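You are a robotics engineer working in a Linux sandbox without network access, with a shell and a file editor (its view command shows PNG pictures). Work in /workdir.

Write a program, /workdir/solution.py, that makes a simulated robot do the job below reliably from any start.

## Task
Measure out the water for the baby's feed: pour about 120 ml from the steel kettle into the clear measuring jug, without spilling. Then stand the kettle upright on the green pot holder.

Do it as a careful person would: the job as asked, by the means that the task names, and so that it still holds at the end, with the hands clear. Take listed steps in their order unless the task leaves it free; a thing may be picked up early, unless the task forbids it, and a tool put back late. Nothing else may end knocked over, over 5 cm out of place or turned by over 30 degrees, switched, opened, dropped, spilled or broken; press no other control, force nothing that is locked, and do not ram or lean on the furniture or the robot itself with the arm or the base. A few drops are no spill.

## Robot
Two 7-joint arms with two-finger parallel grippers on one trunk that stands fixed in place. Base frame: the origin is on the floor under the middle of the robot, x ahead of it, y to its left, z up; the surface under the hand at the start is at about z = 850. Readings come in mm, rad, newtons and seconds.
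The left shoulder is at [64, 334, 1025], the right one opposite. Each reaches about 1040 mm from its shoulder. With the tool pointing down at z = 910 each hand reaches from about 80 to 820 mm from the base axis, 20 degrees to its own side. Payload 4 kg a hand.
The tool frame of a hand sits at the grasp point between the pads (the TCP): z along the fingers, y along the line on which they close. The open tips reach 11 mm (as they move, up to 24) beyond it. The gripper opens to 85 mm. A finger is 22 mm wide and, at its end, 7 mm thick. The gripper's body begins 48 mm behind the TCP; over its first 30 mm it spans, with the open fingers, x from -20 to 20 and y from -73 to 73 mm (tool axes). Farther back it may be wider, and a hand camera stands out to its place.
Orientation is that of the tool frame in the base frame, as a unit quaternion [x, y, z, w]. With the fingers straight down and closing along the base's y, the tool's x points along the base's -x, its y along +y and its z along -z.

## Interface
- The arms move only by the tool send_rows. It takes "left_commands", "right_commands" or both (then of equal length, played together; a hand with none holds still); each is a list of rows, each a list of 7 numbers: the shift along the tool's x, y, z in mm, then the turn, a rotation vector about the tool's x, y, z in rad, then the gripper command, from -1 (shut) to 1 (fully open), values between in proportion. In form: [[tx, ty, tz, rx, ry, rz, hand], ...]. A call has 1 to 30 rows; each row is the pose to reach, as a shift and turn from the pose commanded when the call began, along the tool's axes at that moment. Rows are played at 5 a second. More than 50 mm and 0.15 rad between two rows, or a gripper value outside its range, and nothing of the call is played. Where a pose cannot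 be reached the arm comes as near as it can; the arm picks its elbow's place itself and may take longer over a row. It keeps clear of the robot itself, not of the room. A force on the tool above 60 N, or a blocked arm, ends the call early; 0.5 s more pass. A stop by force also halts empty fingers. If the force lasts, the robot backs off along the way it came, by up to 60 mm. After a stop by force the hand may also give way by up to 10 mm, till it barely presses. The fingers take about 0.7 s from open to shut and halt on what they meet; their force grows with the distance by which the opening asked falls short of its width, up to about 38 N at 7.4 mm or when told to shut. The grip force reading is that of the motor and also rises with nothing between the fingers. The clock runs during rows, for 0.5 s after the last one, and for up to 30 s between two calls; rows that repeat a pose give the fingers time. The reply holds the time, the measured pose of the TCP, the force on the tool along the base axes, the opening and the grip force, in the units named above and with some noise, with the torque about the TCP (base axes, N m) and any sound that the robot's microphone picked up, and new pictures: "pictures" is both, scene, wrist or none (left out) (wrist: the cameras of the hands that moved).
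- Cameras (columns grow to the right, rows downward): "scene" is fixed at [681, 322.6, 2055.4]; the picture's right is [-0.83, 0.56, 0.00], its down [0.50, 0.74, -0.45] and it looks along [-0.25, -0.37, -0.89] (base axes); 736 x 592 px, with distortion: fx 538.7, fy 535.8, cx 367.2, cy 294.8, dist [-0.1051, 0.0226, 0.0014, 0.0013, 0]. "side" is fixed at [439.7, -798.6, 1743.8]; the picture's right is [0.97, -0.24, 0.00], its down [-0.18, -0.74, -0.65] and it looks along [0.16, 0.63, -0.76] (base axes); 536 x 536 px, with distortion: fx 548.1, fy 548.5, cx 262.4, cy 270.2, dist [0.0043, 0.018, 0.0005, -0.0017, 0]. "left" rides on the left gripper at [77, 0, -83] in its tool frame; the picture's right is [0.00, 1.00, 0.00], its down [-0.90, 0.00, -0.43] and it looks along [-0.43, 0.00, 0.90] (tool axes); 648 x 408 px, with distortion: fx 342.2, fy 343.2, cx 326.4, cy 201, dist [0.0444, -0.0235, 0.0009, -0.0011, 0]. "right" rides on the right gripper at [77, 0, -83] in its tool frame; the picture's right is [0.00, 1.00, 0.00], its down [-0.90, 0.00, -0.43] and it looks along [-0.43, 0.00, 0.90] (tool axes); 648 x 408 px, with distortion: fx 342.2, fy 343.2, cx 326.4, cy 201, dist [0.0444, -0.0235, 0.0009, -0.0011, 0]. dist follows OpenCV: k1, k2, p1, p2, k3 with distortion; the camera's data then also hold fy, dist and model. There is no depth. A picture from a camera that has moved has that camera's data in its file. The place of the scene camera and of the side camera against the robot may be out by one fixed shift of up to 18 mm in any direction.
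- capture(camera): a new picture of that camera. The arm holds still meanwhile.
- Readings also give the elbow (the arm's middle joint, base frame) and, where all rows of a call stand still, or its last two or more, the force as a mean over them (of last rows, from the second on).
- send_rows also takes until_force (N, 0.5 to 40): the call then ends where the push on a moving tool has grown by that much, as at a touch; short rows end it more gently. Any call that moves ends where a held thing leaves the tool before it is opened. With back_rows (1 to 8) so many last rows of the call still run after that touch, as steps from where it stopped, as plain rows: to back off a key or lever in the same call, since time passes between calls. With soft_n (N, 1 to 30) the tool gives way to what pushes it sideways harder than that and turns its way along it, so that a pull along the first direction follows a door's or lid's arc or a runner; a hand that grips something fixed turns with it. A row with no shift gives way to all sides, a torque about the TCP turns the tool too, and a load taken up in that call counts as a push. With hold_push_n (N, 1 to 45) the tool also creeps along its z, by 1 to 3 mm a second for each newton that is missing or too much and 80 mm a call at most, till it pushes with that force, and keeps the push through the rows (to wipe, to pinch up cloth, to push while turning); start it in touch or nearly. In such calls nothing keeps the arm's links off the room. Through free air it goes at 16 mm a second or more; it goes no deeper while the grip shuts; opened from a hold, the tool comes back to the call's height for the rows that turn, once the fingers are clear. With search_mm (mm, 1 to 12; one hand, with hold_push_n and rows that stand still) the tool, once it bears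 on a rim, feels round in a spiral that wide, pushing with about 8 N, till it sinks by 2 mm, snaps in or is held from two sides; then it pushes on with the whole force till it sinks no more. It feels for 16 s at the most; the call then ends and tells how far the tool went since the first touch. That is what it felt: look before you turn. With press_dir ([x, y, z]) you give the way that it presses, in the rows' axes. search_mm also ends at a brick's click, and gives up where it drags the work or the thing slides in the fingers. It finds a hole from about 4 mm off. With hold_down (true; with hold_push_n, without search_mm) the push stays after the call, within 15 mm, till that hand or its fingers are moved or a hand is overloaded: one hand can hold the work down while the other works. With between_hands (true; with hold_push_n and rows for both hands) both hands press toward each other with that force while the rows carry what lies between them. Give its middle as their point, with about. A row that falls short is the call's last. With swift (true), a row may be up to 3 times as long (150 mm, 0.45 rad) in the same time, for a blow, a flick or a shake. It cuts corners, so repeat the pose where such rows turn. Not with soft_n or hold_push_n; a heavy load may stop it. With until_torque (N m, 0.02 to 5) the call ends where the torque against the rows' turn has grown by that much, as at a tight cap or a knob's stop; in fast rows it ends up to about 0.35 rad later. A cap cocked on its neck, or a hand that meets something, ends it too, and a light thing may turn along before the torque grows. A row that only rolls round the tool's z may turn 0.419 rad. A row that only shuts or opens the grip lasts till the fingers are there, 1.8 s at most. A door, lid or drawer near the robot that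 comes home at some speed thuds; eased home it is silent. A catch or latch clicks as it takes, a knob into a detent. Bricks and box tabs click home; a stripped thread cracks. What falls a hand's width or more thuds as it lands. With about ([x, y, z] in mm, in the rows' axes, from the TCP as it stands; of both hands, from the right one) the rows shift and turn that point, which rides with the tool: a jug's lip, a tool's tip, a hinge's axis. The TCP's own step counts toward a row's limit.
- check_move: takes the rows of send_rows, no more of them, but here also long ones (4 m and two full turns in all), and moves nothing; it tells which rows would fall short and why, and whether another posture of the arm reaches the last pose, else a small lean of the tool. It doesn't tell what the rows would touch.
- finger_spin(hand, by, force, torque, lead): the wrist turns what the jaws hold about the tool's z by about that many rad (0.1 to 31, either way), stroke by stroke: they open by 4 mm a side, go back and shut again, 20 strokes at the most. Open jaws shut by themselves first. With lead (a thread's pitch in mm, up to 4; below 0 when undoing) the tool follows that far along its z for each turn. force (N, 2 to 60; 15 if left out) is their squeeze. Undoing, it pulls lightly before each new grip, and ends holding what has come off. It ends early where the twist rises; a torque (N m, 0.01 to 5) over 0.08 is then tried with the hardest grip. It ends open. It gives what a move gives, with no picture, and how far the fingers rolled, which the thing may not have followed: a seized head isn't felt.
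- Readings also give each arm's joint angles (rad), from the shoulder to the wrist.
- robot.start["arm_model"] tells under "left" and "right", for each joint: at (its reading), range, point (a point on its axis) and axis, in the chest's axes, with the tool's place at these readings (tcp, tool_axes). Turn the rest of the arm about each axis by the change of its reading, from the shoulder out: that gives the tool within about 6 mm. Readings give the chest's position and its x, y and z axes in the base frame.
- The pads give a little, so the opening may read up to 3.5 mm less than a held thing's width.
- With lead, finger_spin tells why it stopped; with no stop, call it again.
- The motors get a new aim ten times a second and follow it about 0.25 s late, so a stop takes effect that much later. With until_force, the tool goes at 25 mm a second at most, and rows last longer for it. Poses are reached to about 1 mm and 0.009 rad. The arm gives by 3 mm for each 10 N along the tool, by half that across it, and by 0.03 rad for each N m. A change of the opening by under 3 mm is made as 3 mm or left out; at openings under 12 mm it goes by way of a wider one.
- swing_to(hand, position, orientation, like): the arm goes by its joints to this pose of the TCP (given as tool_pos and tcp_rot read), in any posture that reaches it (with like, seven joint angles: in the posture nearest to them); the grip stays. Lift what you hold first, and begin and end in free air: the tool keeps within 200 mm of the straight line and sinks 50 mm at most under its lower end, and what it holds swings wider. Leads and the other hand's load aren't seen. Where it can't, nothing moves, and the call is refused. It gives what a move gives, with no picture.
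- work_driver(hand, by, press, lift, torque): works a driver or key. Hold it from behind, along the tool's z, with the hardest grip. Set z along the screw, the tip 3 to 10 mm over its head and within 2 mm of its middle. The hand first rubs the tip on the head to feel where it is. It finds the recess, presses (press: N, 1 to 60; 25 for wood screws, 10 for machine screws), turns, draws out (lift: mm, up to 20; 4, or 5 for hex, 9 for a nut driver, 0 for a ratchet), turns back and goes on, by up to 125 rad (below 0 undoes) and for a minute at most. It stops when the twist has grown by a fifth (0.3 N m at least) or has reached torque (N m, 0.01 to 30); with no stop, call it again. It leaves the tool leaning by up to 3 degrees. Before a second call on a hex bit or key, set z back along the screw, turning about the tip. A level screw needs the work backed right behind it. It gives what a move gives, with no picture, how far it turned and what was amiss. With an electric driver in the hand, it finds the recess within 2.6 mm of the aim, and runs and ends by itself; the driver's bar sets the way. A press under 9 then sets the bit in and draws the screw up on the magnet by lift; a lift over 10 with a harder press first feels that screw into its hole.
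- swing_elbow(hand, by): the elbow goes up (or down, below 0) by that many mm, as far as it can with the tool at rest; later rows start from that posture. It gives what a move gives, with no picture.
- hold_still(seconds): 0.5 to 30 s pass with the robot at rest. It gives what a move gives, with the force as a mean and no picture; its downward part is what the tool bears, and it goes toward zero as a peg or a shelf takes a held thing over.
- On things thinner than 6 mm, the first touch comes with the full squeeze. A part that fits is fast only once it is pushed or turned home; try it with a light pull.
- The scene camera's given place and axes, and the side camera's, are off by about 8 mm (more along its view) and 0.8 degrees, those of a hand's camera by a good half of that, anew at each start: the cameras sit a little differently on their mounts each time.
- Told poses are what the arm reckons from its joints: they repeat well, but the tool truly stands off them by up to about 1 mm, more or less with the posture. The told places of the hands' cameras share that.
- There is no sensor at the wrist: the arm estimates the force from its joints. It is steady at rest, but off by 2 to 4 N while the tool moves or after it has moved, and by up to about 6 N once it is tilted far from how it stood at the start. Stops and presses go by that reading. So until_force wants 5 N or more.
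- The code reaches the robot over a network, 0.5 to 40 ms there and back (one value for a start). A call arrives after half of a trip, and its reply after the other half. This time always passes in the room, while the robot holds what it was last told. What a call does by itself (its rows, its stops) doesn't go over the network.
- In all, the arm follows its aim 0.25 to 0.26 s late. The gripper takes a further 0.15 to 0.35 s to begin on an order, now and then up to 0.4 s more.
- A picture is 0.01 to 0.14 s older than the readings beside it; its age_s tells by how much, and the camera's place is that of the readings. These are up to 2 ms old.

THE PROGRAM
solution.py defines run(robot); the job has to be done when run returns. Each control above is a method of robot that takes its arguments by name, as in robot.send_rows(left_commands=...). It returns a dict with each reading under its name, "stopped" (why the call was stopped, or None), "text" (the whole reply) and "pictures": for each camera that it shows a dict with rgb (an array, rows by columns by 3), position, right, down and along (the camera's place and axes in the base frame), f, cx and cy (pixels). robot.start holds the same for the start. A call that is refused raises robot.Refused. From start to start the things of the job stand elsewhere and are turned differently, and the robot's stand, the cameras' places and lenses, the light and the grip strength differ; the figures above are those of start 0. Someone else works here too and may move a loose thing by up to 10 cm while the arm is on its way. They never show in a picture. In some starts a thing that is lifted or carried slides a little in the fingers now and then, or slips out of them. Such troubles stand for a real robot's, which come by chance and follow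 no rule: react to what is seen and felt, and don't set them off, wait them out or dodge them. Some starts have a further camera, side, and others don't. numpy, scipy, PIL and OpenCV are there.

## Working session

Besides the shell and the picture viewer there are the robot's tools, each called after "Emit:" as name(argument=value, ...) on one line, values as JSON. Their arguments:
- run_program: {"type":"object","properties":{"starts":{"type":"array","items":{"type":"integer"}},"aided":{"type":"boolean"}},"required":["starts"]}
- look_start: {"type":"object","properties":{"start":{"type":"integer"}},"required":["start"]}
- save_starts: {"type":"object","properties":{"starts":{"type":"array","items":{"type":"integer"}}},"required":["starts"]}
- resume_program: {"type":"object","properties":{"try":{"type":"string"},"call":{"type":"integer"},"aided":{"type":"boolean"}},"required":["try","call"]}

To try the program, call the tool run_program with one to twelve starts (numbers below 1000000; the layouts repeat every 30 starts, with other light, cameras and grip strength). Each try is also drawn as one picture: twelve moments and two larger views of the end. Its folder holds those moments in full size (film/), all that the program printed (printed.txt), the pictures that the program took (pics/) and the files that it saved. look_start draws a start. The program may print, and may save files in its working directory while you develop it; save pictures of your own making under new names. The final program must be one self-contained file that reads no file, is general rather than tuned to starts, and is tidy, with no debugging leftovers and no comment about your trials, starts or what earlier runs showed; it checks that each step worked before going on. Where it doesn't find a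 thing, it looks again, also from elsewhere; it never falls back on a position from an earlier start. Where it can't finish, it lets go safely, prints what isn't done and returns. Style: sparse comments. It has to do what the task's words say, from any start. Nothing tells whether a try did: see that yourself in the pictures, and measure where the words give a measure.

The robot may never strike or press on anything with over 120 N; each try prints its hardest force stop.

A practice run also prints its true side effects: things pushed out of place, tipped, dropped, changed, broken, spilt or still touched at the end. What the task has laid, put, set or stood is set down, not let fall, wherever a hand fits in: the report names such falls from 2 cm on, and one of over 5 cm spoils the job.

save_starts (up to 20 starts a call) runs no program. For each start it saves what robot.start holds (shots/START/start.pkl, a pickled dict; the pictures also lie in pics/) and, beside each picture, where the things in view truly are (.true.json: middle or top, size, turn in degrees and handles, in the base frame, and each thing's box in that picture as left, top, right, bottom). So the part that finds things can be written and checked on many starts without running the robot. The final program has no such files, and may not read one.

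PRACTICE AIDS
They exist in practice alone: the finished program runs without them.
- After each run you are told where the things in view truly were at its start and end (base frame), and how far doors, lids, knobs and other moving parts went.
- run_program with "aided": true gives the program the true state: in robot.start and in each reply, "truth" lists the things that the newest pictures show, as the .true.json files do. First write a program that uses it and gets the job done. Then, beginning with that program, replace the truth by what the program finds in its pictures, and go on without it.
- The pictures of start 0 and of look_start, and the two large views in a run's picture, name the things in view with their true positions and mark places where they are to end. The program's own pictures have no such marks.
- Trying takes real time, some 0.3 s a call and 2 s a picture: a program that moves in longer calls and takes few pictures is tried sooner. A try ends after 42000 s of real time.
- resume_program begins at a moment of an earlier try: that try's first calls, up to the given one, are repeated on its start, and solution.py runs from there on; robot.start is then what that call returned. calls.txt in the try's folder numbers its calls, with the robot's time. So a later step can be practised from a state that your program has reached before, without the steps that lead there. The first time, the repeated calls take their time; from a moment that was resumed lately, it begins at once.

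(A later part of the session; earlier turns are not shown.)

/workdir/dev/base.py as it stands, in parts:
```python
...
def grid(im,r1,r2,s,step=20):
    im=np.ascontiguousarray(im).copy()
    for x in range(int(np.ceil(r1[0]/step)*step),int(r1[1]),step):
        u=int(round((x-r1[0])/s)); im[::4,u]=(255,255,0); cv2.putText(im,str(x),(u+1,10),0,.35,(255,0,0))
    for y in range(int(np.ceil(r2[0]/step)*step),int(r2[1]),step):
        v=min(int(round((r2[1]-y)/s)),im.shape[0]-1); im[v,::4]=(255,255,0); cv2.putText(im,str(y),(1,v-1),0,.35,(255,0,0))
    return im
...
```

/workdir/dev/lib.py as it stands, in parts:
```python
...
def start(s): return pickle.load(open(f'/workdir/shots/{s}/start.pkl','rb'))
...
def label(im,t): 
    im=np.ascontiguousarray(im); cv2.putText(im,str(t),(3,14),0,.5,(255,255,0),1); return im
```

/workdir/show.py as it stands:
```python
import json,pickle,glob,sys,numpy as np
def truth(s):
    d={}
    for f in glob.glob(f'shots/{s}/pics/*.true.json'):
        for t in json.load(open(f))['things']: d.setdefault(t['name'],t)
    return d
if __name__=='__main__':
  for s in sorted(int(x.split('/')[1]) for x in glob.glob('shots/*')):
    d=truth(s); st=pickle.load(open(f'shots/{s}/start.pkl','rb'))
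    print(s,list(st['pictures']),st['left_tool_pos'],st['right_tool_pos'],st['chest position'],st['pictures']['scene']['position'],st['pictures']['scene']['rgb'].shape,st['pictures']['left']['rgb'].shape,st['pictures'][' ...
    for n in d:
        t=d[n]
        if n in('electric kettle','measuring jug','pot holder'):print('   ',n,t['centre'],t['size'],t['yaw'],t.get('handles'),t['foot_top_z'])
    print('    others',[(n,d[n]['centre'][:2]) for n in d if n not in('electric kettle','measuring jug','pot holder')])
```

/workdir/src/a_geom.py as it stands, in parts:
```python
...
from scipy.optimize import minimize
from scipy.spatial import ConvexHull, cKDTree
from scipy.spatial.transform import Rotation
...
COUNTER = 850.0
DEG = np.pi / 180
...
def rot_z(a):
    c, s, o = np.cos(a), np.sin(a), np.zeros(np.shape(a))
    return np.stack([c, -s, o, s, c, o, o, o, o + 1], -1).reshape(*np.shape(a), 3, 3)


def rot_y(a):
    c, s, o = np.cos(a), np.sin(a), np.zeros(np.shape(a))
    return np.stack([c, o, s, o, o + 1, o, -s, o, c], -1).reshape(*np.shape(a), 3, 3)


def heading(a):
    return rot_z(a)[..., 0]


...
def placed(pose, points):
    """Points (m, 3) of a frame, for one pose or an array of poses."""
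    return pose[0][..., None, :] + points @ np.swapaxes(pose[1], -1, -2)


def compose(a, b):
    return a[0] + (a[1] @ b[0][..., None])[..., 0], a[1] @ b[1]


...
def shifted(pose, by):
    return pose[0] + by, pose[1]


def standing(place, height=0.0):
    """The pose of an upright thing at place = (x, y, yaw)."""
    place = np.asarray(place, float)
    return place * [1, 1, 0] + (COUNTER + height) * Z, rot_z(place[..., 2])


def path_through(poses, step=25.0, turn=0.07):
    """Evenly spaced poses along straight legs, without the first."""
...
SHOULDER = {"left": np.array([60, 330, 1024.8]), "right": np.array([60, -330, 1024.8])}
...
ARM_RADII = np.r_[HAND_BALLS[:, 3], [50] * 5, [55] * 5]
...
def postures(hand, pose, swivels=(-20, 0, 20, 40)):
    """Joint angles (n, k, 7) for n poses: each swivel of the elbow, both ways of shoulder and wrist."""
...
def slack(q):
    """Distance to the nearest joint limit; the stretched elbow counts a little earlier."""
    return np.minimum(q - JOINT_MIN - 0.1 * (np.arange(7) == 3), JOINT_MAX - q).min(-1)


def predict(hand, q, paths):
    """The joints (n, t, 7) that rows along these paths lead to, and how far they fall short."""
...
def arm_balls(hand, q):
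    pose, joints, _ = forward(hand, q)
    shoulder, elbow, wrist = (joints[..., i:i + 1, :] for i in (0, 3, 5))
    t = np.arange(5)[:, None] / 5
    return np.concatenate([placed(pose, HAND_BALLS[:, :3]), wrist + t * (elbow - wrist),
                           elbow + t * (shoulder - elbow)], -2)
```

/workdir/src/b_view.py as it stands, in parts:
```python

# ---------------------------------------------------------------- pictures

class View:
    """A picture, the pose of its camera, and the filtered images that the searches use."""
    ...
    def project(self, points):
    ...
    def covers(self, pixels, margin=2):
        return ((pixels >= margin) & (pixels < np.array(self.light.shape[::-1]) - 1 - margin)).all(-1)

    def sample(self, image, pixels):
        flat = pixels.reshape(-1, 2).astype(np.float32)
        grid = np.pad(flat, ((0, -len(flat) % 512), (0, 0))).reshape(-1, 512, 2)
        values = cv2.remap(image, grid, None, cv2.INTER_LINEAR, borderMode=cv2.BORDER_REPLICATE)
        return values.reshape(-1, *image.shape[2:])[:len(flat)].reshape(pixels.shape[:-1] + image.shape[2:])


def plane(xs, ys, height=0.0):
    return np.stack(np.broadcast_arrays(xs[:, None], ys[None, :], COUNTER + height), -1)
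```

View /workdir/pics/m.png

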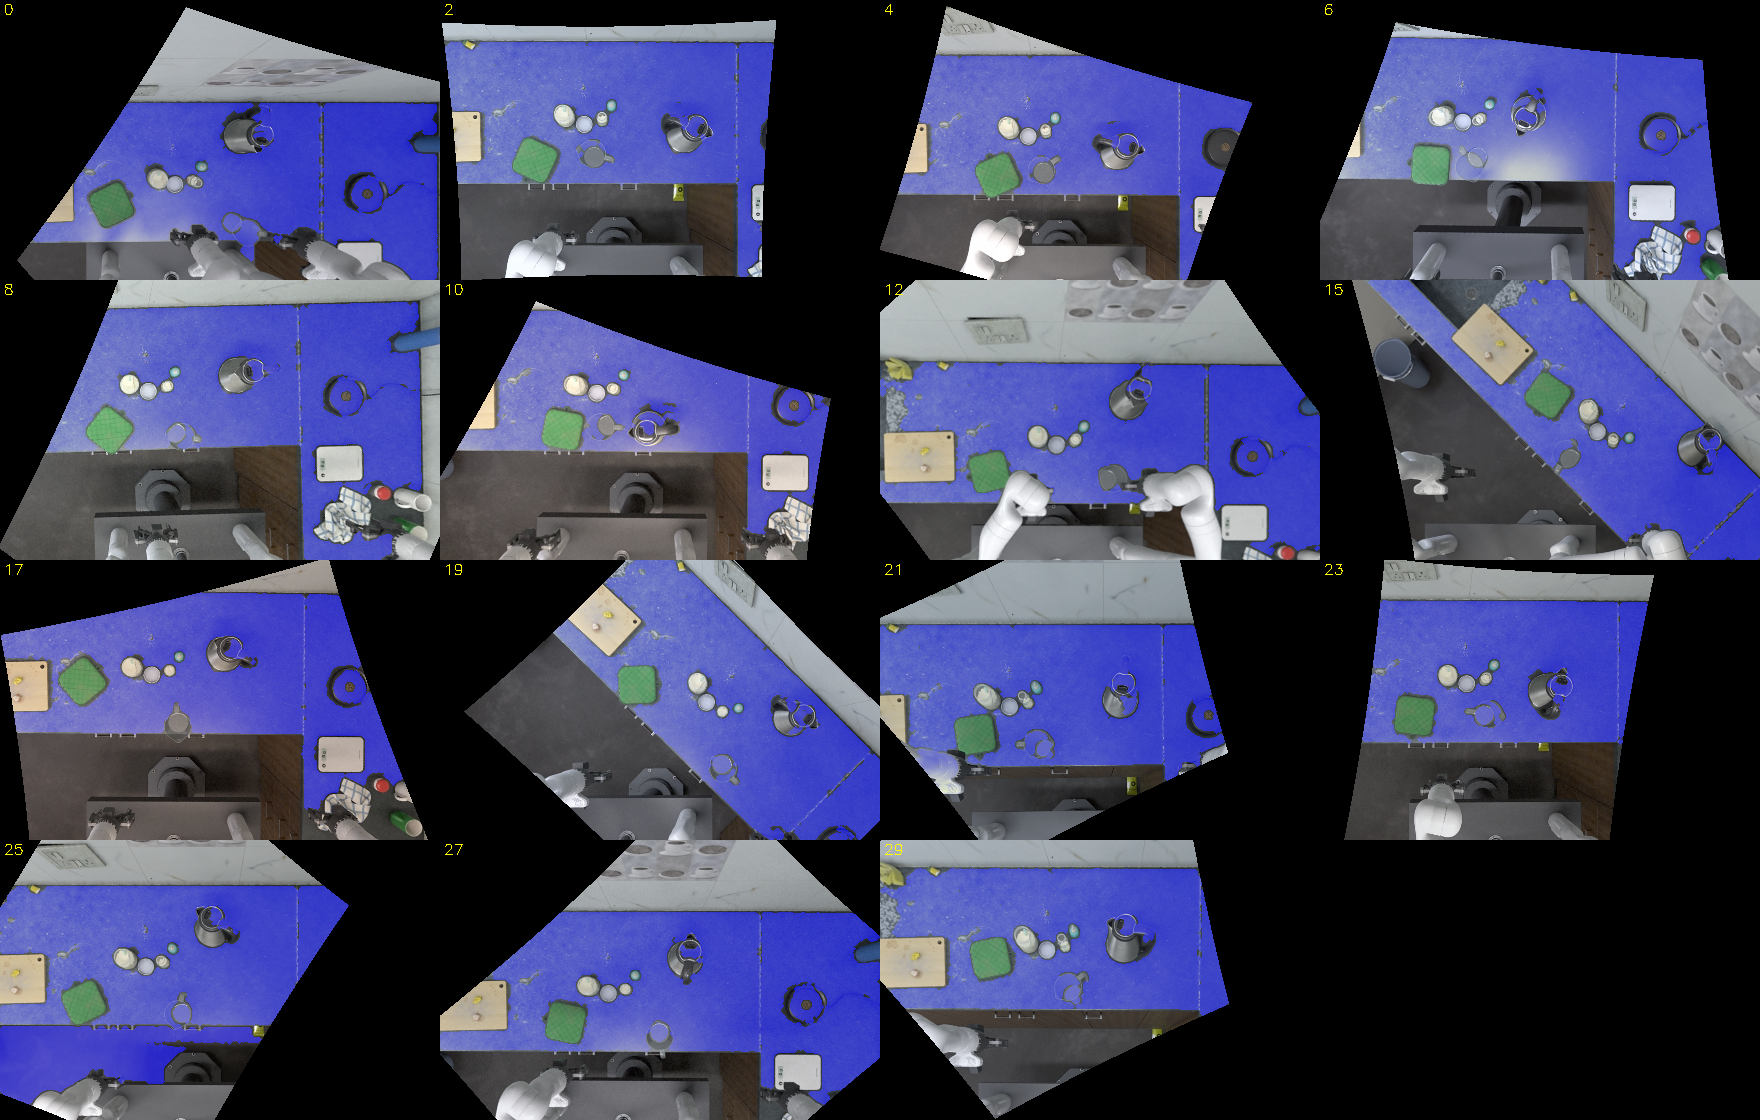

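```bash
cd /workdir; cat > src/e_room.py <<'E'


# ---------------------------------------------------------------- free space

CELL = 5.0
GRID = plane(np.arange(-600, 1500, CELL), np.arange(-1400, 1100, CELL))
# Outlines as upright posts: offset towards the handle, radius, height.
POSTS = {"kettle": ((0, 83, 60), (0, 70, 195), (-60, 22, 195), (85, 24, 195), (116, 24, 195)),
         "jug": ((0, 61, 146), (-58, 16, 146), (72, 14, 146), (90, 14, 146)),
         "holder": ((0, 115, 14),)}


def disc(centre, radius):
    return np.linalg.norm(GRID[..., :2] - centre[:2], axis=-1) < radius


def distance_to(mask):
    return cv2.distanceTransform((~mask).astype(np.uint8), cv2.DIST_L2, 5) * CELL


def lookup(grid, points):
    cell = np.clip(np.rint((points[..., :2] - GRID[0, 0, :2]) / CELL).astype(int), 0, np.array(grid.shape) - 1)
    return grid[cell[..., 0], cell[..., 1]]


class Room:
    """Where the things stand, as (x, y, yaw), and how far it is from anywhere to an obstacle."""

    def __init__(self):
        self.places, self.layers = {}, {}
        self.counter = np.zeros(GRID.shape[:2], bool)
        self.bare = self.counter.copy()

    def put(self, name, place):
        self.places[name] = np.asarray(place, float)
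        posts = [(disc(standing(place)[0] + offset * heading(place[2]), radius), top)
                 for offset, radius, top in POSTS[name]]
        self.layers[name] = [(distance_to(np.any([m for m, t in posts if t == top], 0)), top)
                             for top in {t for _, t in posts}]

    def survey(self, view):
        """Wide even patches are bare; the rest is clutter. No wall stands within the counter's hull."""
        pixels = view.project(GRID)
        colour = np.log(cv2.medianBlur(view.sample(view.rgb, pixels), 5) + np.float32(12))
        edges = cv2.morphologyEx(colour, cv2.MORPH_GRADIENT, np.ones((3, 3))).max(2)
        patches, count = ndimage.label(ndimage.binary_opening((edges < 0.16) & view.covers(pixels), iterations=2))
        around = np.any([disc(p, 200) & ~disc(p, 140) for p in self.places.values()], 0)
        self.counter |= patches == 1 + np.bincount(patches[around], minlength=count + 2)[1:].argmax()
        self.bare |= self.counter | (patches > 0) & (np.bincount(patches.ravel())[patches] > 2500)
        inside = self.counter | disc(SHOULDER["left"], 600) | disc(SHOULDER["right"], 600)
        for name, place in self.places.items():
            for (offset, radius, top), share in product(POSTS[name], (0, 0.5, 1)):
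                point = standing(place, top * share)[0] + offset * heading(place[2])
                stretch = (view.eye[2] - COUNTER) / (view.eye[2] - point[2])
                self.bare |= disc(view.eye + (point - view.eye) * stretch, radius * stretch + 25)
                inside |= disc(point, radius + 15)
        cells = np.argwhere(inside)[:, ::-1]
        hull = cv2.fillConvexPoly(np.zeros(inside.shape, np.uint8), cv2.convexHull(cells.astype(np.int32)), 1)
        clutter = ndimage.binary_opening(~self.bare, iterations=3)
        remote = ~np.any([disc(p, 450) for p in [*self.places.values(), 200 * X]], 0)
        self.layers["room"] = [(distance_to((hull == 0) | disc(-20 * X, 140)), 2000),
                               (distance_to(clutter), 100), (distance_to(clutter & remote), 200)]

    def clearance(self, centres, radii, ignore=()):
        """The smallest gap between these balls (..., m, 3) and the room."""
        height = centres[..., 2] - COUNTER
        gap = height + 500 * ("counter" in ignore)
        for name, layers in self.layers.items():
            for distance, top in layers if name not in ignore else ():
                gap = np.minimum(gap, np.hypot(lookup(distance, centres), np.maximum(height - top, 0)))
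        return (gap - radii).min(-1)
E
sed -i 's/from scipy.spatial import ConvexHull, cKDTree/from scipy.spatial import cKDTree/' src/a_geom.py
cat > src/f_plan.py <<'E'


# ---------------------------------------------------------------- planning

# The kettle's frame: z up from the middle of its foot, x towards its handle.
LIP = np.array([-78, 0, 178.0])
GRIP_POINT = np.array([126, 0, 105.0])
KETTLE_BALLS = np.array([[(r - 14) * np.cos(a), (r - 14) * np.sin(a), z, 14] for a in np.arange(12) * 30 * DEG
                         for r, z in ((82, 14), (77, 50), (70, 90), (63, 130), (57, 178))]
                        + [[-68, 0, 170, 10], [100, 0, 172, 22], [122, 0, 130, 18], [110, 0, 40, 18]])
WEDGED, FLAT = 22 * DEG, 5 * DEG
CARRY_HEIGHT = 175.0
HOLDER_HEIGHT = 12.0
MAX_TILT = 90 * DEG
HOPELESS = 50


def handle_grip(side, pitch, roll):
    """The tool in the kettle's frame: one finger through the handle, the jaws rolled so that they wedge on it."""
    along = np.array([0, side * np.cos(pitch), -np.sin(pitch)])
    return GRIP_POINT, rot_y(roll) @ np.column_stack([np.cross(side * -X, along), side * -X, along])


def pour_pose(jug, yaw, extra, tilt):
    """The kettle with its lip over the jug, as low as its belly allows."""
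    back = np.interp(tilt / DEG, (0, 25, 60), (50, 28, 20))
    height = np.interp(tilt / DEG, (0, 12, 25, 35, 45, 55, 70), (353, 353, 290, 240, 210, 190, 178))
    frame = rot_z(yaw) @ rot_y(-tilt)
    return standing(jug, min(height + extra, 353))[0] + back * heading(yaw) - frame @ LIP, frame


def backed(pose, distance):
    return shifted(pose, -distance * pose[1][..., 2])


def penalty(value, good, bad):
    lack = np.maximum((good - value) / (good - bad), 0)
    return np.where(lack > 1, HOPELESS + lack, lack ** 2)


def arm_cost(room, hand, q, paths, ignore=("kettle",)):
    """How awkward each path is for the arm, and the joints along it."""
    trail, miss = predict(hand, q, paths)
    gap = room.clearance(arm_balls(hand, trail), ARM_RADII, ignore).min(1)
    stride = np.abs(np.diff(trail, axis=1)).max((1, 2))
    return (2 * penalty(gap, 60, 0) + 2 * penalty(slack(trail).min(1), 0.4, 0.04) + penalty(-miss, -2, -8)
            + penalty(np.abs(trail[..., 5]).min(1), 0.6, -0.1) + penalty(-stride, -0.1, -0.4)), trail


def entries(room, hand, paths, ignore=("kettle",)):
    """For each path, the postures in which the arm can begin it, as (cost, index, joints along it)."""
    first = tuple(np.array([path[i][0] for path in paths]) for i in (0, 1))
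    seeds = postures(hand, first)
    index, which = np.nonzero(slack(seeds) > 0.05)
    if not len(index):
        return []
    cost, trail = arm_cost(room, hand, seeds[index, which], [paths[i] for i in index], ignore)
    return sorted(((c, i, t) for c, i, t in zip(cost, index, trail) if c < HOPELESS), key=lambda e: e[0])


def approach(tool, back=80, up=170):
    return [shifted(backed(tool, back), up * Z), backed(tool, back), tool]


def plan_pour(room, hand, q, kettle, side, pitch):
    """The best (cost, yaw, extra height, joints along the way) to pour from the carried kettle."""
    options, paths = [], []
    tilts = np.linspace(0, MAX_TILT, 13)
    for yaw in np.arange(24) * 15 * DEG:
        extra_cost = []
        for extra in (0, 25, 50, 75):
            poses = [pour_pose(room.places["jug"], yaw, extra, t) for t in tilts]
            balls = placed(path_through([kettle] + poses, 40, 0.15), KETTLE_BALLS[:, :3])
            gap = room.clearance(balls, KETTLE_BALLS[:, 3], ("kettle",)).min()
            extra_cost.append((2 * penalty(gap, 24, 10) + extra / 100, extra, poses))
        cost, extra, poses = min(extra_cost, key=lambda e: e[0])
        rolls = np.interp(tilts / DEG, (35, 55), (WEDGED, FLAT))
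        tools = [compose(p, handle_grip(side, pitch, r)) for p, r in zip([kettle] + poses, [WEDGED, *rolls])]
        options.append((cost, yaw, extra))
        paths.append(path_through(tools, 40, 0.15))
    cost, trail = arm_cost(room, hand, q, paths)
    cost += np.array([o[0] for o in options])
    best = cost.argmin()
    upright = len(paths[best][0]) - len(path_through([compose(pour_pose(room.places["jug"], *options[best][1:], t), handle_grip(side, pitch, r)) for t, r in zip(tilts, rolls)], 40, 0.15)[0])
    return cost[best], *options[best][1:], trail[best], trail[best, upright]


def plan_landing(room, hand, q, kettle, grip, spots, height):
    """The best (cost, place, joints along the way) to set the carried kettle down on one of the spots."""
    places = [np.r_[spot[:2], yaw] for spot in spots for yaw in np.arange(24) * 15 * DEG]
    paths, gaps = [], []
    for place in places:
        poses = [kettle, standing(place, CARRY_HEIGHT), standing(place, height)]
        tools = [compose(p, grip) for p in poses]
        paths.append(path_through(tools + approach(tools[-1])[1::-1], 40, 0.15))
        balls = placed(path_through(poses, 40, 0.15), KETTLE_BALLS[:, :3])
        gaps.append(room.clearance(balls, KETTLE_BALLS[:, 3], ("kettle", "holder", "counter")).min())
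    cost, trail = arm_cost(room, hand, q, paths)
    cost += penalty(np.array(gaps), 30, -14)
    best = cost.argmin()
    return cost[best], places[best], trail[best]


def plan_grasp(room, place, pouring=True):
    """Ways to take the kettle as (cost, hand, side, pitch, joints along the approach), the best first."""
    kettle, lifted = standing(place), standing(place, CARRY_HEIGHT)
    ways = []
    for hand, side in product(SHOULDER, (1, -1)):
        pitches = np.array([15, 25, 35]) * DEG
        grips = [handle_grip(side, pitch, WEDGED) for pitch in pitches]
        paths = [path_through([a[0], *a, compose(lifted, g)], 40) for g in grips for a in [approach(compose(kettle, g))]]
        for cost, i, trail in entries(room, hand, paths)[:4]:
            q, pose = trail[-1], lifted
            costs=[cost]
            if pouring:
                more, yaw, extra, _, q = plan_pour(room, hand, q, lifted, side, pitches[i])
                cost, pose = cost + more, pour_pose(room.places["jug"], yaw, extra, 0)
                costs+=[more,yaw/DEG,extra]
            grip = handle_grip(side, pitches[i], FLAT if pouring else WEDGED)
            more = plan_landing(room, hand, q, pose, grip, [room.places["holder"]], HOLDER_HEIGHT)[0]
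            costs+=[more]
            cost += min(more, 6) if pouring else more
            ways.append((cost + abs(pitches[i] - 25 * DEG), hand, side, pitches[i], trail,costs))
    return sorted((w for w in ways if w[0] < 10*HOPELESS), key=lambda w: w[0])
E
cat > /tmp/v.py <<'E'
exec(open('/workdir/dev/lib.py').read())
def room_of(s):
    room=Room()
    for n,p in zip(('kettle','jug','holder'),places(truth(s))): room.put(n,p)
    room.survey(View(start(s)['pictures']['scene'])); return room
for s in map(int,sys.argv[1:]):
    t=time.time(); room=room_of(s); t1=time.time()
    W=plan_grasp(room,room.places['kettle']); print(s,'t %.1f %.1f'%(t1-t,time.time()-t1)); seen=set()
    for w in W:
        if w[1:3] in seen: continue
        seen.add(w[1:3]); print('   %.2f'%w[0],w[1],w[2],round(w[3]/DEG),np.array(w[5]),w[4][0])
E
export OMP_NUM_THREADS=1; (python /tmp/v.py $(seq 0 14) > /tmp/o1 2>&1 & python /tmp/v.py $(seq 15 29) >/tmp/o2 2>&1; wait); cat /tmp/o1 /tmp/o2
```

```text
0 t 0.4 0.0
1 t 0.4 0.8
   6.90 right 1 25 [  0.5    0.4  315.     0.   104.33] [ 0.4   0.43  0.75  1.68 -1.83  0.37 -1.88]
2 t 0.4 1.7
   1.62 right -1 35 [  0.     1.05 135.     0.     0.4 ] [ 0.61  0.63  0.    1.05 -2.13 -1.26 -1.04]
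   4.04 left -1 25 [ 0.18  2.07 75.   25.    1.8 ] [ 0.23  0.8  -0.97  1.23  1.71  0.59  1.5 ]
3 t 0.4 0.8
   3.09 right 1 35 [  0.     2.25 255.    25.     0.67] [ 0.74  0.55  0.58  1.26 -2.42 -1.09 -1.9 ]
4 t 0.4 1.6
   6.71 right -1 25 [  0.13   0.59 120.    25.   102.17] [ 0.35  0.5  -0.7   1.59  1.53  1.43  1.62]
   8.13 left -1 25 [  0.13   2.    60.    25.   102.5 ] [ 0.16  0.68 -1.15  1.57 -1.24 -0.9  -2.01]
5 t 0.4 0.8
   5.66 right -1 35 [  0.1    1.9  165.    50.     3.48] [-0.33  0.28  0.    1.6  -1.09  1.08 -1.04]
6 t 0.4 0.0
7 t 0.4 0.9
   2.39 right 1 35 [  0.     2.07 240.    50.     0.15] [ 0.2   0.77 -0.    0.79 -2.26 -1.   -1.6 ]
8 t 0.4 0.8
   3.22 right 1 35 [  0.04   1.27 315.     0.     1.74] [-0.09  0.67  0.5   1.03  1.93 -0.95  0.74]
9 t 0.4 1.7
   2.19 right 1 35 [  0.34   1.58 255.     0.     0.1 ] [0.68 0.44 0.   1.37 1.   1.53 0.86]
   105.23 left 1 25 [  0.96 103.84 180.    50.     0.43] [ 1.05  0.56  0.6   1.44 -1.65  0.63 -1.14]
10 t 0.4 0.8
   110.71 right 1 35 [  0.18 104.35 285.    50.   102.69] [-2.05 -0.24 -1.58  1.9  -1.35  0.82 -2.11]
11 t 0.4 0.0
12 t 0.4 0.0
13 t 0.4 1.7
   105.66 right 1 35 [  0.09 103.55   0.     0.     1.84] [-0.84  0.28 -1.44  1.87 -1.74 -1.04 -2.1 ]
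   106.12 left 1 25 [  0.09 104.28 120.    50.     1.75] [ 0.72  0.87 -0.89  1.03 -1.37 -0.95 -0.95]
14 t 0.4 0.8
   8.26 right 1 25 [  1.23   1.03   0.    50.   102.51] [-0.64  0.88  0.42  0.78 -1.48  1.73 -1.88]
15 t 0.4 0.9
   8.07 right 1 35 [  1.32   3.47 300.    25.     3.1 ] [-0.3   0.34  0.89  1.64  2.72 -0.29 -0.3 ]
16 t 0.4 0.8
   3.04 right 1 25 [  0.09   0.72 300.    50.     2.23] [-1.29  0.66  0.53  1.24 -1.53  1.35 -1.81]
17 t 0.4 0.8
   6.55 right 1 35 [  0.02   0.35 315.     0.   249.06] [-0.44  0.69 -1.07  1.28 -1.65 -0.89 -1.62]
18 t 0.4 1.6
   2.59 right 1 35 [  0.7    1.42 270.    25.     0.3 ] [-1.02  0.27 -1.47  1.88 -1.75 -0.79 -1.94]
   107.43 left 1 15 [  0.51 103.99 255.    50.     2.74] [-2.46 -0.93  2.27  1.13 -1.05 -0.98 -1.27]
19 t 0.4 0.8
   54.56 right -1 35 [ 0.52 53.85 60.    0.    0.01] [-1.1   0.61 -1.24  1.51  1.59  1.08  2.17]
20 t 0.4 2.5
   3.14 left 1 35 [  0.95   1.97 195.    50.     0.04] [ 0.61  0.62 -0.    1.06  2.27 -0.8   1.58]
   3.33 right -1 35 [  1.08   1.49 165.    50.     0.58] [-0.84  0.65 -0.53  1.1   2.45 -1.61  2.18]
   8.32 right 1 35 [  0.95   1.2  255.    25.   102.25] [ 0.87  0.68  0.49  1.01 -2.45 -1.7  -2.18]
21 t 0.4 0.0
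22 t 0.4 0.0
23 t 0.4 0.9
   2.04 right -1 35 [  0.28   1.19 165.     0.     0.4 ] [-0.39  0.37  0.    1.48  2.11 -1.39  2.24]
24 t 0.4 0.9
   105.20 right 1 35 [  0.91 103.5    0.     0.     0.62] [-1.06  0.3  -1.31  1.82 -1.8  -0.6  -1.76]
25 t 0.4 0.9
   8.13 right 1 35 [  0.02   1.94 285.     0.   206.88] [ 0.01  0.64 -0.53  1.11  1.21  0.84  1.52]
26 t 0.4 0.0
27 t 0.4 0.9
   4.65 right -1 35 [  0.3    2.84 150.    50.     1.33] [-0.52  0.7   0.    0.92 -1.    1.69 -0.98]
28 t 0.4 2.5
   7.42 right -1 35 [  1.52   1.69 180.    50.     4.03] [-0.89  0.71 -0.48  0.97  2.46 -1.74  2.2 ]
   8.67 right 1 35 [  0.23   2.27 270.     0.   102.7 ] [ 0.86  0.58  0.56  1.21 -2.43 -1.57 -2.18]
   105.49 left 1 35 [  0.32 103.11 195.    50.     1.89] [ 0.7   0.71 -0.    0.9   2.37 -0.78  1.42]
29 t 0.4 0.9
   7.66 right 1 25 [  0.35   1.3  315.    50.   207.68] [ 0.4   0.39  0.81  1.75 -1.88  0.38 -1.82]
```

```bash
cd /workdir; cat >> dev/lib.py <<'E'
def room_of(s):
    room=Room()
    for n,p in zip(('kettle','jug','holder'),places(truth(s))): room.put(n,p)
    room.survey(View(start(s)['pictures']['scene'])); return room
def why(room,hand,trail,ignore=('kettle',)):
    B=arm_balls(hand,trail); out={}
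    h=B[...,2]-COUNTER; g=h-ARM_RADII; out['counter']=(int(g.min()),*map(int,np.unravel_index(g.argmin(),g.shape)))
    for n,L in room.layers.items():
        if n in ignore: continue
        for d,top in L:
            g=np.hypot(lookup(d,B),np.maximum(h-top,0))-ARM_RADII
            out[f'{n}{top}']=(int(g.min()),*map(int,np.unravel_index(g.argmin(),g.shape)))
    sl=np.minimum(trail-JOINT_MIN,JOINT_MAX-trail)
    return {k:v for k,v in out.items() if v[0]<45},'slack',sl.min(0),'q6',np.abs(trail[:,5]).min().round(2),'stride',np.abs(np.diff(trail,axis=0)).max().round(2),'E',B[:,17,2].min().round()
E
cat > /tmp/v.py <<'E'
exec(open('/workdir/dev/lib.py').read())
_ac=arm_cost
def arm_cost(room,hand,q,paths,ignore=('kettle',)):
    c,t=_ac(room,hand,q,paths,ignore); i=c.argmin()
    if c[i]>HOPELESS and c[i]<3*HOPELESS: print('   ',sys._getframe(1).f_code.co_name,hand,i,'%.1f'%c[i],*why(room,hand,t[i]),predict(hand,t[i][0],[paths[i]])[1])
    return c,t
for s in map(int,sys.argv[1:]):
    print(s); room=room_of(s); plan_grasp(room,room.places['kettle'])
E
python /tmp/v.py 11 22 26 1 4 13 24 14 10
```

```text
11
    entries left 21 102.3 {'jug146': (-4, 7, 11), 'room100': (21, 8, 3)} slack [2.5  1.18 2.52 0.63 0.94 1.26 1.97] q6 0.4 stride 0.17 E 1247.0 [0.04]
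    entries right 10 102.8 {'counter': (29, 8, 9), 'jug146': (-25, 8, 8), 'room100': (19, 6, 3)} slack [2.54 0.89 2.26 0.59 0.95 0.44 1.09] q6 1.45 stride 0.08 E 1132.0 [0.02]
22
    entries left 34 102.3 {'room100': (-9, 8, 3)} slack [2.15 1.33 2.51 1.08 1.54 0.52 2.06] q6 1.25 stride 0.09 E 1298.0 [0.01]
    entries right 32 102.9 {'room100': (-9, 8, 3), 'room200': (39, 0, 21)} slack [2.35 1.37 1.19 0.2  0.82 0.88 0.99] q6 0.87 stride 0.14 E 1309.0 [0.04]
26
    entries left 37 102.7 {'room100': (-20, 7, 9)} slack [2.46 1.22 1.9  0.84 0.97 1.25 0.51] q6 0.64 stride 0.14 E 1259.0 [0.02]
    entries right 20 102.8 {'room100': (-20, 7, 9)} slack [2.21 1.74 2.95 0.31 1.72 0.55 2.32] q6 1.0 stride 0.14 E 1401.0 [0.01]
1
    plan_landing right 19 104.3 {'room2000': (-17, 25, 18)} slack [1.75 1.05 2.6  0.34 0.78 0.85 1.28] q6 0.01 stride 0.35 E 1195.0 [0.89]
    plan_pour right 16 106.9 {'room2000': (-55, 16, 17)} slack [0.6  1.42 0.52 0.06 1.9  0.9  0.14] q6 0.04 stride 0.33 E 1323.0 [0.89]
    plan_landing right 21 103.8 {} slack [2.02 1.02 2.16 0.34 0.92 0.63 0.62] q6 0.04 stride 0.52 E 1184.0 [9.72]
4
    plan_landing left 2 102.6 {'room200': (-10, 9, 21)} slack [1.91 1.12 1.97 0.87 0.32 0.67 1.34] q6 0.52 stride 0.22 E 1223.0 [0.08]
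    plan_landing left 2 102.5 {'room200': (-10, 9, 21)} slack [1.91 1.12 1.97 0.87 2.34 0.67 1.34] q6 0.52 stride 0.22 E 1223.0 [0.08]
    plan_landing left 2 102.3 {'room200': (-7, 12, 21)} slack [1.97 1.18 2.23 1.03 0.47 0.62 1.22] q6 0.98 stride 0.09 E 1247.0 [0.01]
    plan_landing left 5 53.7 {'room200': (7, 15, 21)} slack [0.97 1.42 1.74 0.21 0.88 1.14 1.31] q6 0.21 stride 0.4 E 1323.0 [1.73]
    plan_landing right 9 102.2 {'room100': (-4, 10, 9)} slack [2.2  1.14 2.09 1.   0.9  0.93 1.19] q6 0.88 stride 0.13 E 1230.0 [0.05]
    plan_pour right 9 102.8 {'room2000': (-3, 13, 13), 'room200': (40, 29, 21)} slack [2.27 1.17 1.26 0.67 1.53 0.76 0.21] q6 0.39 stride 0.16 E 1243.0 [0.05]
    plan_landing right 9 102.2 {'room2000': (36, 0, 13), 'room100': (-4, 12, 9)} slack [2.2  1.14 2.06 0.92 1.64 1.04 1.21] q6 0.88 stride 0.15 E 1230.0 [0.01]
    plan_pour right 10 103.7 {'room2000': (-15, 12, 12)} slack [2.01 1.77 2.75 0.5  1.18 0.93 0.54] q6 0.04 stride 0.33 E 1408.0 [1.19]
    plan_landing right 9 102.6 {'room2000': (-11, 14, 17), 'room100': (-4, 13, 9)} slack [1.77 1.3  2.74 0.65 1.18 1.45 0.91] q6 0.33 stride 0.2 E 1286.0 [0.05]
    plan_pour right 7 102.9 {'room2000': (-15, 13, 18)} slack [1.76 1.26 2.73 0.67 0.44 0.73 1.03] q6 0.51 stride 0.29 E 1272.0 [0.13]
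    plan_landing right 9 102.2 {'room2000': (1, 13, 16), 'room100': (-4, 11, 9)} slack [1.84 1.29 2.74 0.95 1.09 1.03 1.19] q6 0.51 stride 0.17 E 1284.0 [0.04]
13
    plan_pour left 9 103.4 {'room2000': (-11, 17, 0)} slack [2.06 1.27 1.18 0.31 0.47 0.29 0.79] q6 0.01 stride 0.22 E 1276.0 [0.17]
    plan_pour left 8 103.7 {} slack [ 2.32  1.26  1.72  0.59  1.68 -0.13 -0.03] q6 0.07 stride 0.22 E 1274.0 [0.18]
    plan_pour left 8 108.2 {} slack [-0.94  1.26  0.81  0.53  1.69 -0.13 -0.03] q6 0.06 stride 0.22 E 1274.0 [0.19]
    plan_landing left 13 116.8 {'room100': (32, 13, 11), 'room200': (33, 16, 21)} slack [-2.52  1.4   1.06  0.07  2.42  0.3   1.99] q6 0.85 stride 0.21 E 1317.0 [0.03]
    plan_pour left 17 104.6 {'room2000': (-55, 8, 18)} slack [0.65 1.05 0.59 0.31 1.06 0.28 0.79] q6 0.92 stride 0.24 E 1198.0 [0.31]
    plan_pour right 2 112.3 {'room100': (5, 35, 19), 'room200': (24, 9, 19)} slack [ 1.95  0.56  0.48  0.31  1.36 -0.04 -1.43] q6 0.69 stride 0.3 E 997.0 [0.62]
    plan_pour right 1 103.2 {'room100': (26, 32, 21), 'room200': (-9, 32, 18)} slack [1.94 0.68 0.52 0.3  0.67 0.2  0.98] q6 0.69 stride 0.25 E 1048.0 [0.18]
    plan_landing right 20 53.3 {'room2000': (35, 15, 12), 'room100': (12, 13, 0)} slack [2.54 0.85 0.91 0.61 0.81 0.6  1.  ] q6 0.69 stride 0.35 E 1116.0 [1.11]
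    plan_pour right 23 107.2 {'room100': (39, 13, 21), 'room200': (2, 10, 19)} slack [ 1.79  0.84  0.54  0.03  1.02  0.62 -0.49] q6 0.39 stride 0.28 E 1114.0 [1.]
    plan_landing right 20 105.4 {'room2000': (35, 17, 12), 'room100': (12, 15, 0), 'room200': (23, 0, 18)} slack [ 2.25  0.92  0.95  0.61  1.09  0.89 -0.31] q6 0.53 stride 0.24 E 1146.0 [0.66]
    plan_pour right 0 103.5 {'room100': (39, 25, 21), 'room200': (-5, 30, 19)} slack [1.85 0.85 0.59 0.15 0.62 0.43 0.97] q6 0.4 stride 0.26 E 1116.0 [0.77]
24
    plan_pour right 0 103.5 {'room100': (42, 12, 21), 'room200': (-22, 9, 20)} slack [1.98 0.9  0.9  0.25 0.63 0.44 1.33] q6 0.34 stride 0.25 E 1137.0 [0.51]
    plan_pour right 21 104.4 {'room2000': (30, 24, 12), 'room200': (-16, 8, 21)} slack [1.6  1.03 0.41 0.21 1.14 0.9  0.11] q6 0.29 stride 0.27 E 1188.0 [0.77]
    plan_landing right 21 102.6 {'room100': (41, 16, 0), 'room200': (-2, 0, 21)} slack [1.97 1.23 1.08 0.59 1.   1.31 0.25] q6 0.44 stride 0.2 E 1264.0 [0.1]
    plan_landing right 17 104.2 {'counter': (38, 17, 9), 'holder14': (43, 17, 9), 'room2000': (-55, 8, 17), 'room100': (-30, 17, 9), 'room200': (28, 0, 21)} slack [1.79 0.94 0.92 0.25 2.36 0.54 1.51] q6 1.13 stride 0.16 E 1154.0 [0.02]
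14
    plan_pour right 1 105.6 {'room200': (31, 0, 21)} slack [ 2.58  1.11  2.65  0.35  1.19  0.18 -0.5 ] q6 1.28 stride 0.24 E 1221.0 [0.23]
    plan_landing right 1 103.5 {'room100': (-30, 13, 9)} slack [2.31 1.23 2.87 0.77 1.18 0.4  1.13] q6 1.1 stride 0.09 E 1264.0 [0.01]
    plan_landing right 0 102.5 {'jug146': (8, 16, 11), 'room100': (-15, 15, 9)} slack [2.29 1.39 2.83 0.87 1.37 0.59 1.5 ] q6 0.84 stride 0.11 E 1315.0 [0.01]
    plan_pour right 1 104.8 {'room200': (32, 0, 21)} slack [-0.35  1.11  0.07  0.35  1.39  0.15  1.09] q6 1.36 stride 0.24 E 1220.0 [0.21]
    plan_pour right 1 105.6 {'room200': (32, 0, 21)} slack [-0.35  1.11  0.07  0.35  1.2   0.15 -0.49] q6 1.36 stride 0.24 E 1220.0 [0.21]
10
    plan_pour right 19 103.8 {'room2000': (-55, 16, 18)} slack [0.55 0.99 1.   0.79 1.47 1.05 0.76] q6 0.55 stride 0.13 E 1175.0 [0.03]
    plan_landing right 20 102.7 {'jug146': (-19, 13, 4), 'room2000': (-13, 19, 17), 'room100': (28, 13, 0)} slack [0.78 1.19 0.87 0.97 1.36 1.24 0.39] q6 0.51 stride 0.16 E 1250.0 [0.03]
    plan_pour right 19 103.8 {'room2000': (-55, 16, 18)} slack [0.55 0.99 1.   0.79 0.53 1.05 1.96] q6 0.55 stride 0.13 E 1175.0 [0.03]
    plan_landing right 20 102.7 {'jug146': (-19, 13, 4), 'room2000': (-13, 19, 17), 'room100': (28, 13, 0)} slack [0.78 1.19 0.87 0.97 1.08 1.24 1.96] q6 0.51 stride 0.16 E 1250.0 [0.03]
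    plan_pour right 19 103.9 {'room2000': (-55, 16, 18)} slack [1.6  1.   1.13 0.74 1.48 1.1  0.74] q6 0.53 stride 0.14 E 1179.0 [0.04]
    plan_landing right 20 102.7 {'jug146': (-19, 13, 4), 'room2000': (-11, 20, 17), 'room100': (28, 13, 0)} slack [1.77 1.22 1.82 0.95 1.36 1.27 0.38] q6 0.47 stride 0.18 E 1258.0 [0.04]
    plan_pour right 19 103.9 {'room2000': (-55, 16, 18)} slack [1.6  1.   1.13 0.74 0.48 1.1  1.96] q6 0.53 stride 0.14 E 1179.0 [0.04]
    plan_landing right 20 102.7 {'jug146': (-19, 13, 4), 'room2000': (-11, 20, 17), 'room100': (28, 13, 0)} slack [1.77 1.22 1.82 0.95 1.05 1.27 1.95] q6 0.47 stride 0.18 E 1258.0 [0.04]
```

```bash
cd /workdir; python - <<'E'
s=open('src/f_plan.py').read()
s=s.replace("np.cross(side * -X, along), side * -X, along","np.cross(side * X, along), side * X, along")
open('src/f_plan.py','w').write(s)
s=open('src/e_room.py').read()
s=s.replace("clutter = ndimage.binary_opening(~self.bare, iterations=3)","robot = (GRID[..., 0] < 220) & (np.abs(GRID[..., 1]) < 470)\n        clutter = ndimage.binary_opening(~self.bare & ~robot, iterations=3)")
open('src/e_room.py','w').write(s)
E
cp /tmp/v.py /tmp/why.py
cat > /tmp/pl.py <<'E'
exec(open('/workdir/dev/lib.py').read())
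for s in map(int,sys.argv[1:]):
    t=time.time(); room=room_of(s); t1=time.time()
    W=plan_grasp(room,room.places['kettle']); print(s,'t %.1f %.1f'%(t1-t,time.time()-t1)); seen=set()
    for w in W:
        if w[1:3] in seen: continue
        seen.add(w[1:3]); print('   %.2f'%w[0],w[1],w[2],round(w[3]/DEG),np.array(w[5]),w[4][0])
E
export OMP_NUM_THREADS=1; (python /tmp/pl.py $(seq 0 14) > /tmp/o1 2>&1 & python /tmp/pl.py $(seq 15 29) >/tmp/o2 2>&1; wait); cat /tmp/o1 /tmp/o2
```

```text
0 t 0.4 0.0
1 t 0.4 0.8
   1.22 right 1 15 [  0.02   0.78 285.     0.     0.25] [-0.79  0.71 -1.17  1.8  -0.72 -0.72  0.79]
2 t 0.4 1.6
   0.31 right -1 15 [  0.     0.04 135.     0.     0.09] [ 0.31  0.63 -0.58  1.54 -1.37 -1.38  1.5 ]
   2.37 left -1 25 [ 0.09  1.1  75.   25.    1.18] [ 0.23  0.8  -0.97  1.23 -1.43 -0.59  1.5 ]
3 t 0.4 0.8
   3.09 right 1 35 [  0.     2.25 255.    25.     0.67] [ 0.74  0.55  0.58  1.26  0.72  1.09 -1.9 ]
4 t 0.3 1.6
   1.27 left -1 15 [ 0.08  0.67 60.   25.    0.35] [ 0.9   0.47  0.    1.72 -1.02 -0.6   0.4 ]
   1.58 right -1 15 [  0.04   0.62 105.    25.     0.75] [ 0.35  0.51 -0.71  1.8  -1.39 -1.46  1.38]
5 t 0.4 0.8
   2.81 right -1 35 [  0.01   1.78 165.    50.     0.84] [-0.33  0.28  0.    1.6   2.05 -1.08 -1.04]
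6 t 0.4 0.0
7 t 0.4 0.8
   0.69 right 1 35 [  0.     0.32 315.     0.     0.19] [-0.06  0.88 -0.85  0.77  1.56  1.28 -1.71]
8 t 0.3 0.8
   2.15 right 1 35 [  0.     1.27 315.     0.     0.7 ] [-0.09  0.67  0.5   1.03 -1.21  0.95  0.74]
9 t 0.4 1.6
   2.12 right 1 35 [  0.34   1.51 255.     0.     0.1 ] [ 0.68  0.44  0.    1.37 -2.14 -1.53  0.86]
   55.22 left 1 25 [  0.47  52.62 210.     0.     2.13] [-2.14 -0.57 -2.54  1.41  1.5  -0.68 -1.15]
10 t 0.4 0.8
   109.33 right 1 35 [  0.54 104.36 285.    50.     4.25] [ 1.36  0.2   1.77  1.95 -1.31  0.76  1.01]
11 t 0.4 0.8
   2.11 left -1 35 [ 1.19  0.75 60.    0.    0.  ] [ 0.35  0.69 -0.    0.94 -0.58  0.62  0.24]
12 t 0.4 0.0
13 t 0.4 1.6
   104.76 right 1 35 [  0.07 103.16  15.     0.     1.36] [-0.82  0.5  -1.67  1.87  1.55  1.33 -2.14]
   105.33 left 1 25 [  0.06 103.94 120.    25.     1.32] [ 0.72  0.87 -0.89  1.03  1.77  0.95 -0.95]
14 t 0.4 0.8
   2.01 right 1 25 [ 0.68  0.6   0.   50.    0.73] [-0.64  0.88  0.42  0.78  1.67 -1.73 -1.88]
15 t 0.4 0.8
   2.47 right 1 15 [  0.16   0.92 330.    25.     1.21] [-0.2   0.43  0.78  1.92 -0.83 -0.42 -0.02]
16 t 0.4 0.8
   0.93 right 1 25 [  0.     0.71 300.    50.     0.22] [-1.29  0.66  0.53  1.24  1.62 -1.35 -1.81]
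17 t 0.3 0.8
   6.28 right 1 35 [  0.     0.1  285.     0.   250.27] [-0.44  0.69 -1.07  1.28  1.49  0.89 -1.62]
18 t 0.3 1.5
   0.76 left 1 15 [  0.01   0.57 255.    50.     0.  ] [ 0.74  0.95 -0.86  1.08 -1.06 -1.01  1.89]
   1.07 right 1 35 [  0.16   0.69 270.    25.     0.05] [-1.02  0.27 -1.47  1.88  1.39  0.79 -1.94]
19 t 0.3 0.8
   54.56 right -1 35 [ 0.52 53.85 60.    0.    0.01] [-1.1   0.61 -1.24  1.51  1.59  1.08 -0.97]
20 t 0.4 2.3
   2.24 left 1 25 [  0.67   1.36 195.    50.     0.21] [ 0.54  0.65  0.    1.19 -1.26  0.82  1.98]
   2.47 right -1 35 [  1.03   1.09 165.    50.     0.18] [-0.84  0.65 -0.53  1.1  -0.69  1.61  2.18]
   8.27 right 1 35 [  0.95   1.14 315.     0.    68.57] [ 0.87  0.68  0.49  1.01  0.69  1.7  -2.18]
21 t 0.4 0.0
22 t 0.4 0.0
23 t 0.4 1.6
   2.20 right -1 35 [  0.08   1.54 165.     0.     0.4 ] [-0.39  0.37  0.    1.48  2.11 -1.39 -0.9 ]
   2.60 left 1 35 [  0.49   1.77 195.     0.     0.16] [ 0.37  0.65 -0.    1.   -0.99  1.15  1.86]
24 t 0.4 0.8
   0.99 right 1 35 [0.02 0.57 0.   0.   0.23] [-1.1   0.52 -1.59  1.82  1.54  0.88 -1.83]
25 t 0.4 0.8
   1.35 right 1 25 [  0.     0.86 285.     0.     0.49] [-0.12  0.79 -0.98  1.25  1.84  1.14 -1.98]
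26 t 0.4 0.0
27 t 0.4 1.6
   58.46 left 1 25 [  1.13  54.99 150.    50.     2.34] [ 0.44  0.93 -0.    0.63  2.03 -1.09 -1.38]
   103.90 right -1 15 [  0.   103.55 195.    75.     0.17] [-0.8   1.05 -0.8   0.78 -0.65  1.64  2.06]
28 t 0.4 2.4
   2.48 right -1 35 [  0.39   1.12 180.    50.     0.8 ] [-0.89  0.71 -0.48  0.97 -0.68  1.74  2.2 ]
   4.74 right 1 35 [  0.23   2.27 270.     0.     2.06] [ 0.86  0.58  0.56  1.21  0.71  1.57 -2.18]
   105.28 left 1 35 [  0.32 102.96 195.    50.     1.84] [ 0.7   0.71 -0.    0.9  -0.77  0.78  1.42]
29 t 0.4 0.8
   2.99 right 1 15 [  0.11   0.75 285.    25.     1.96] [-0.12  0.36 -0.    1.9  -0.09 -0.45 -0.33]
```

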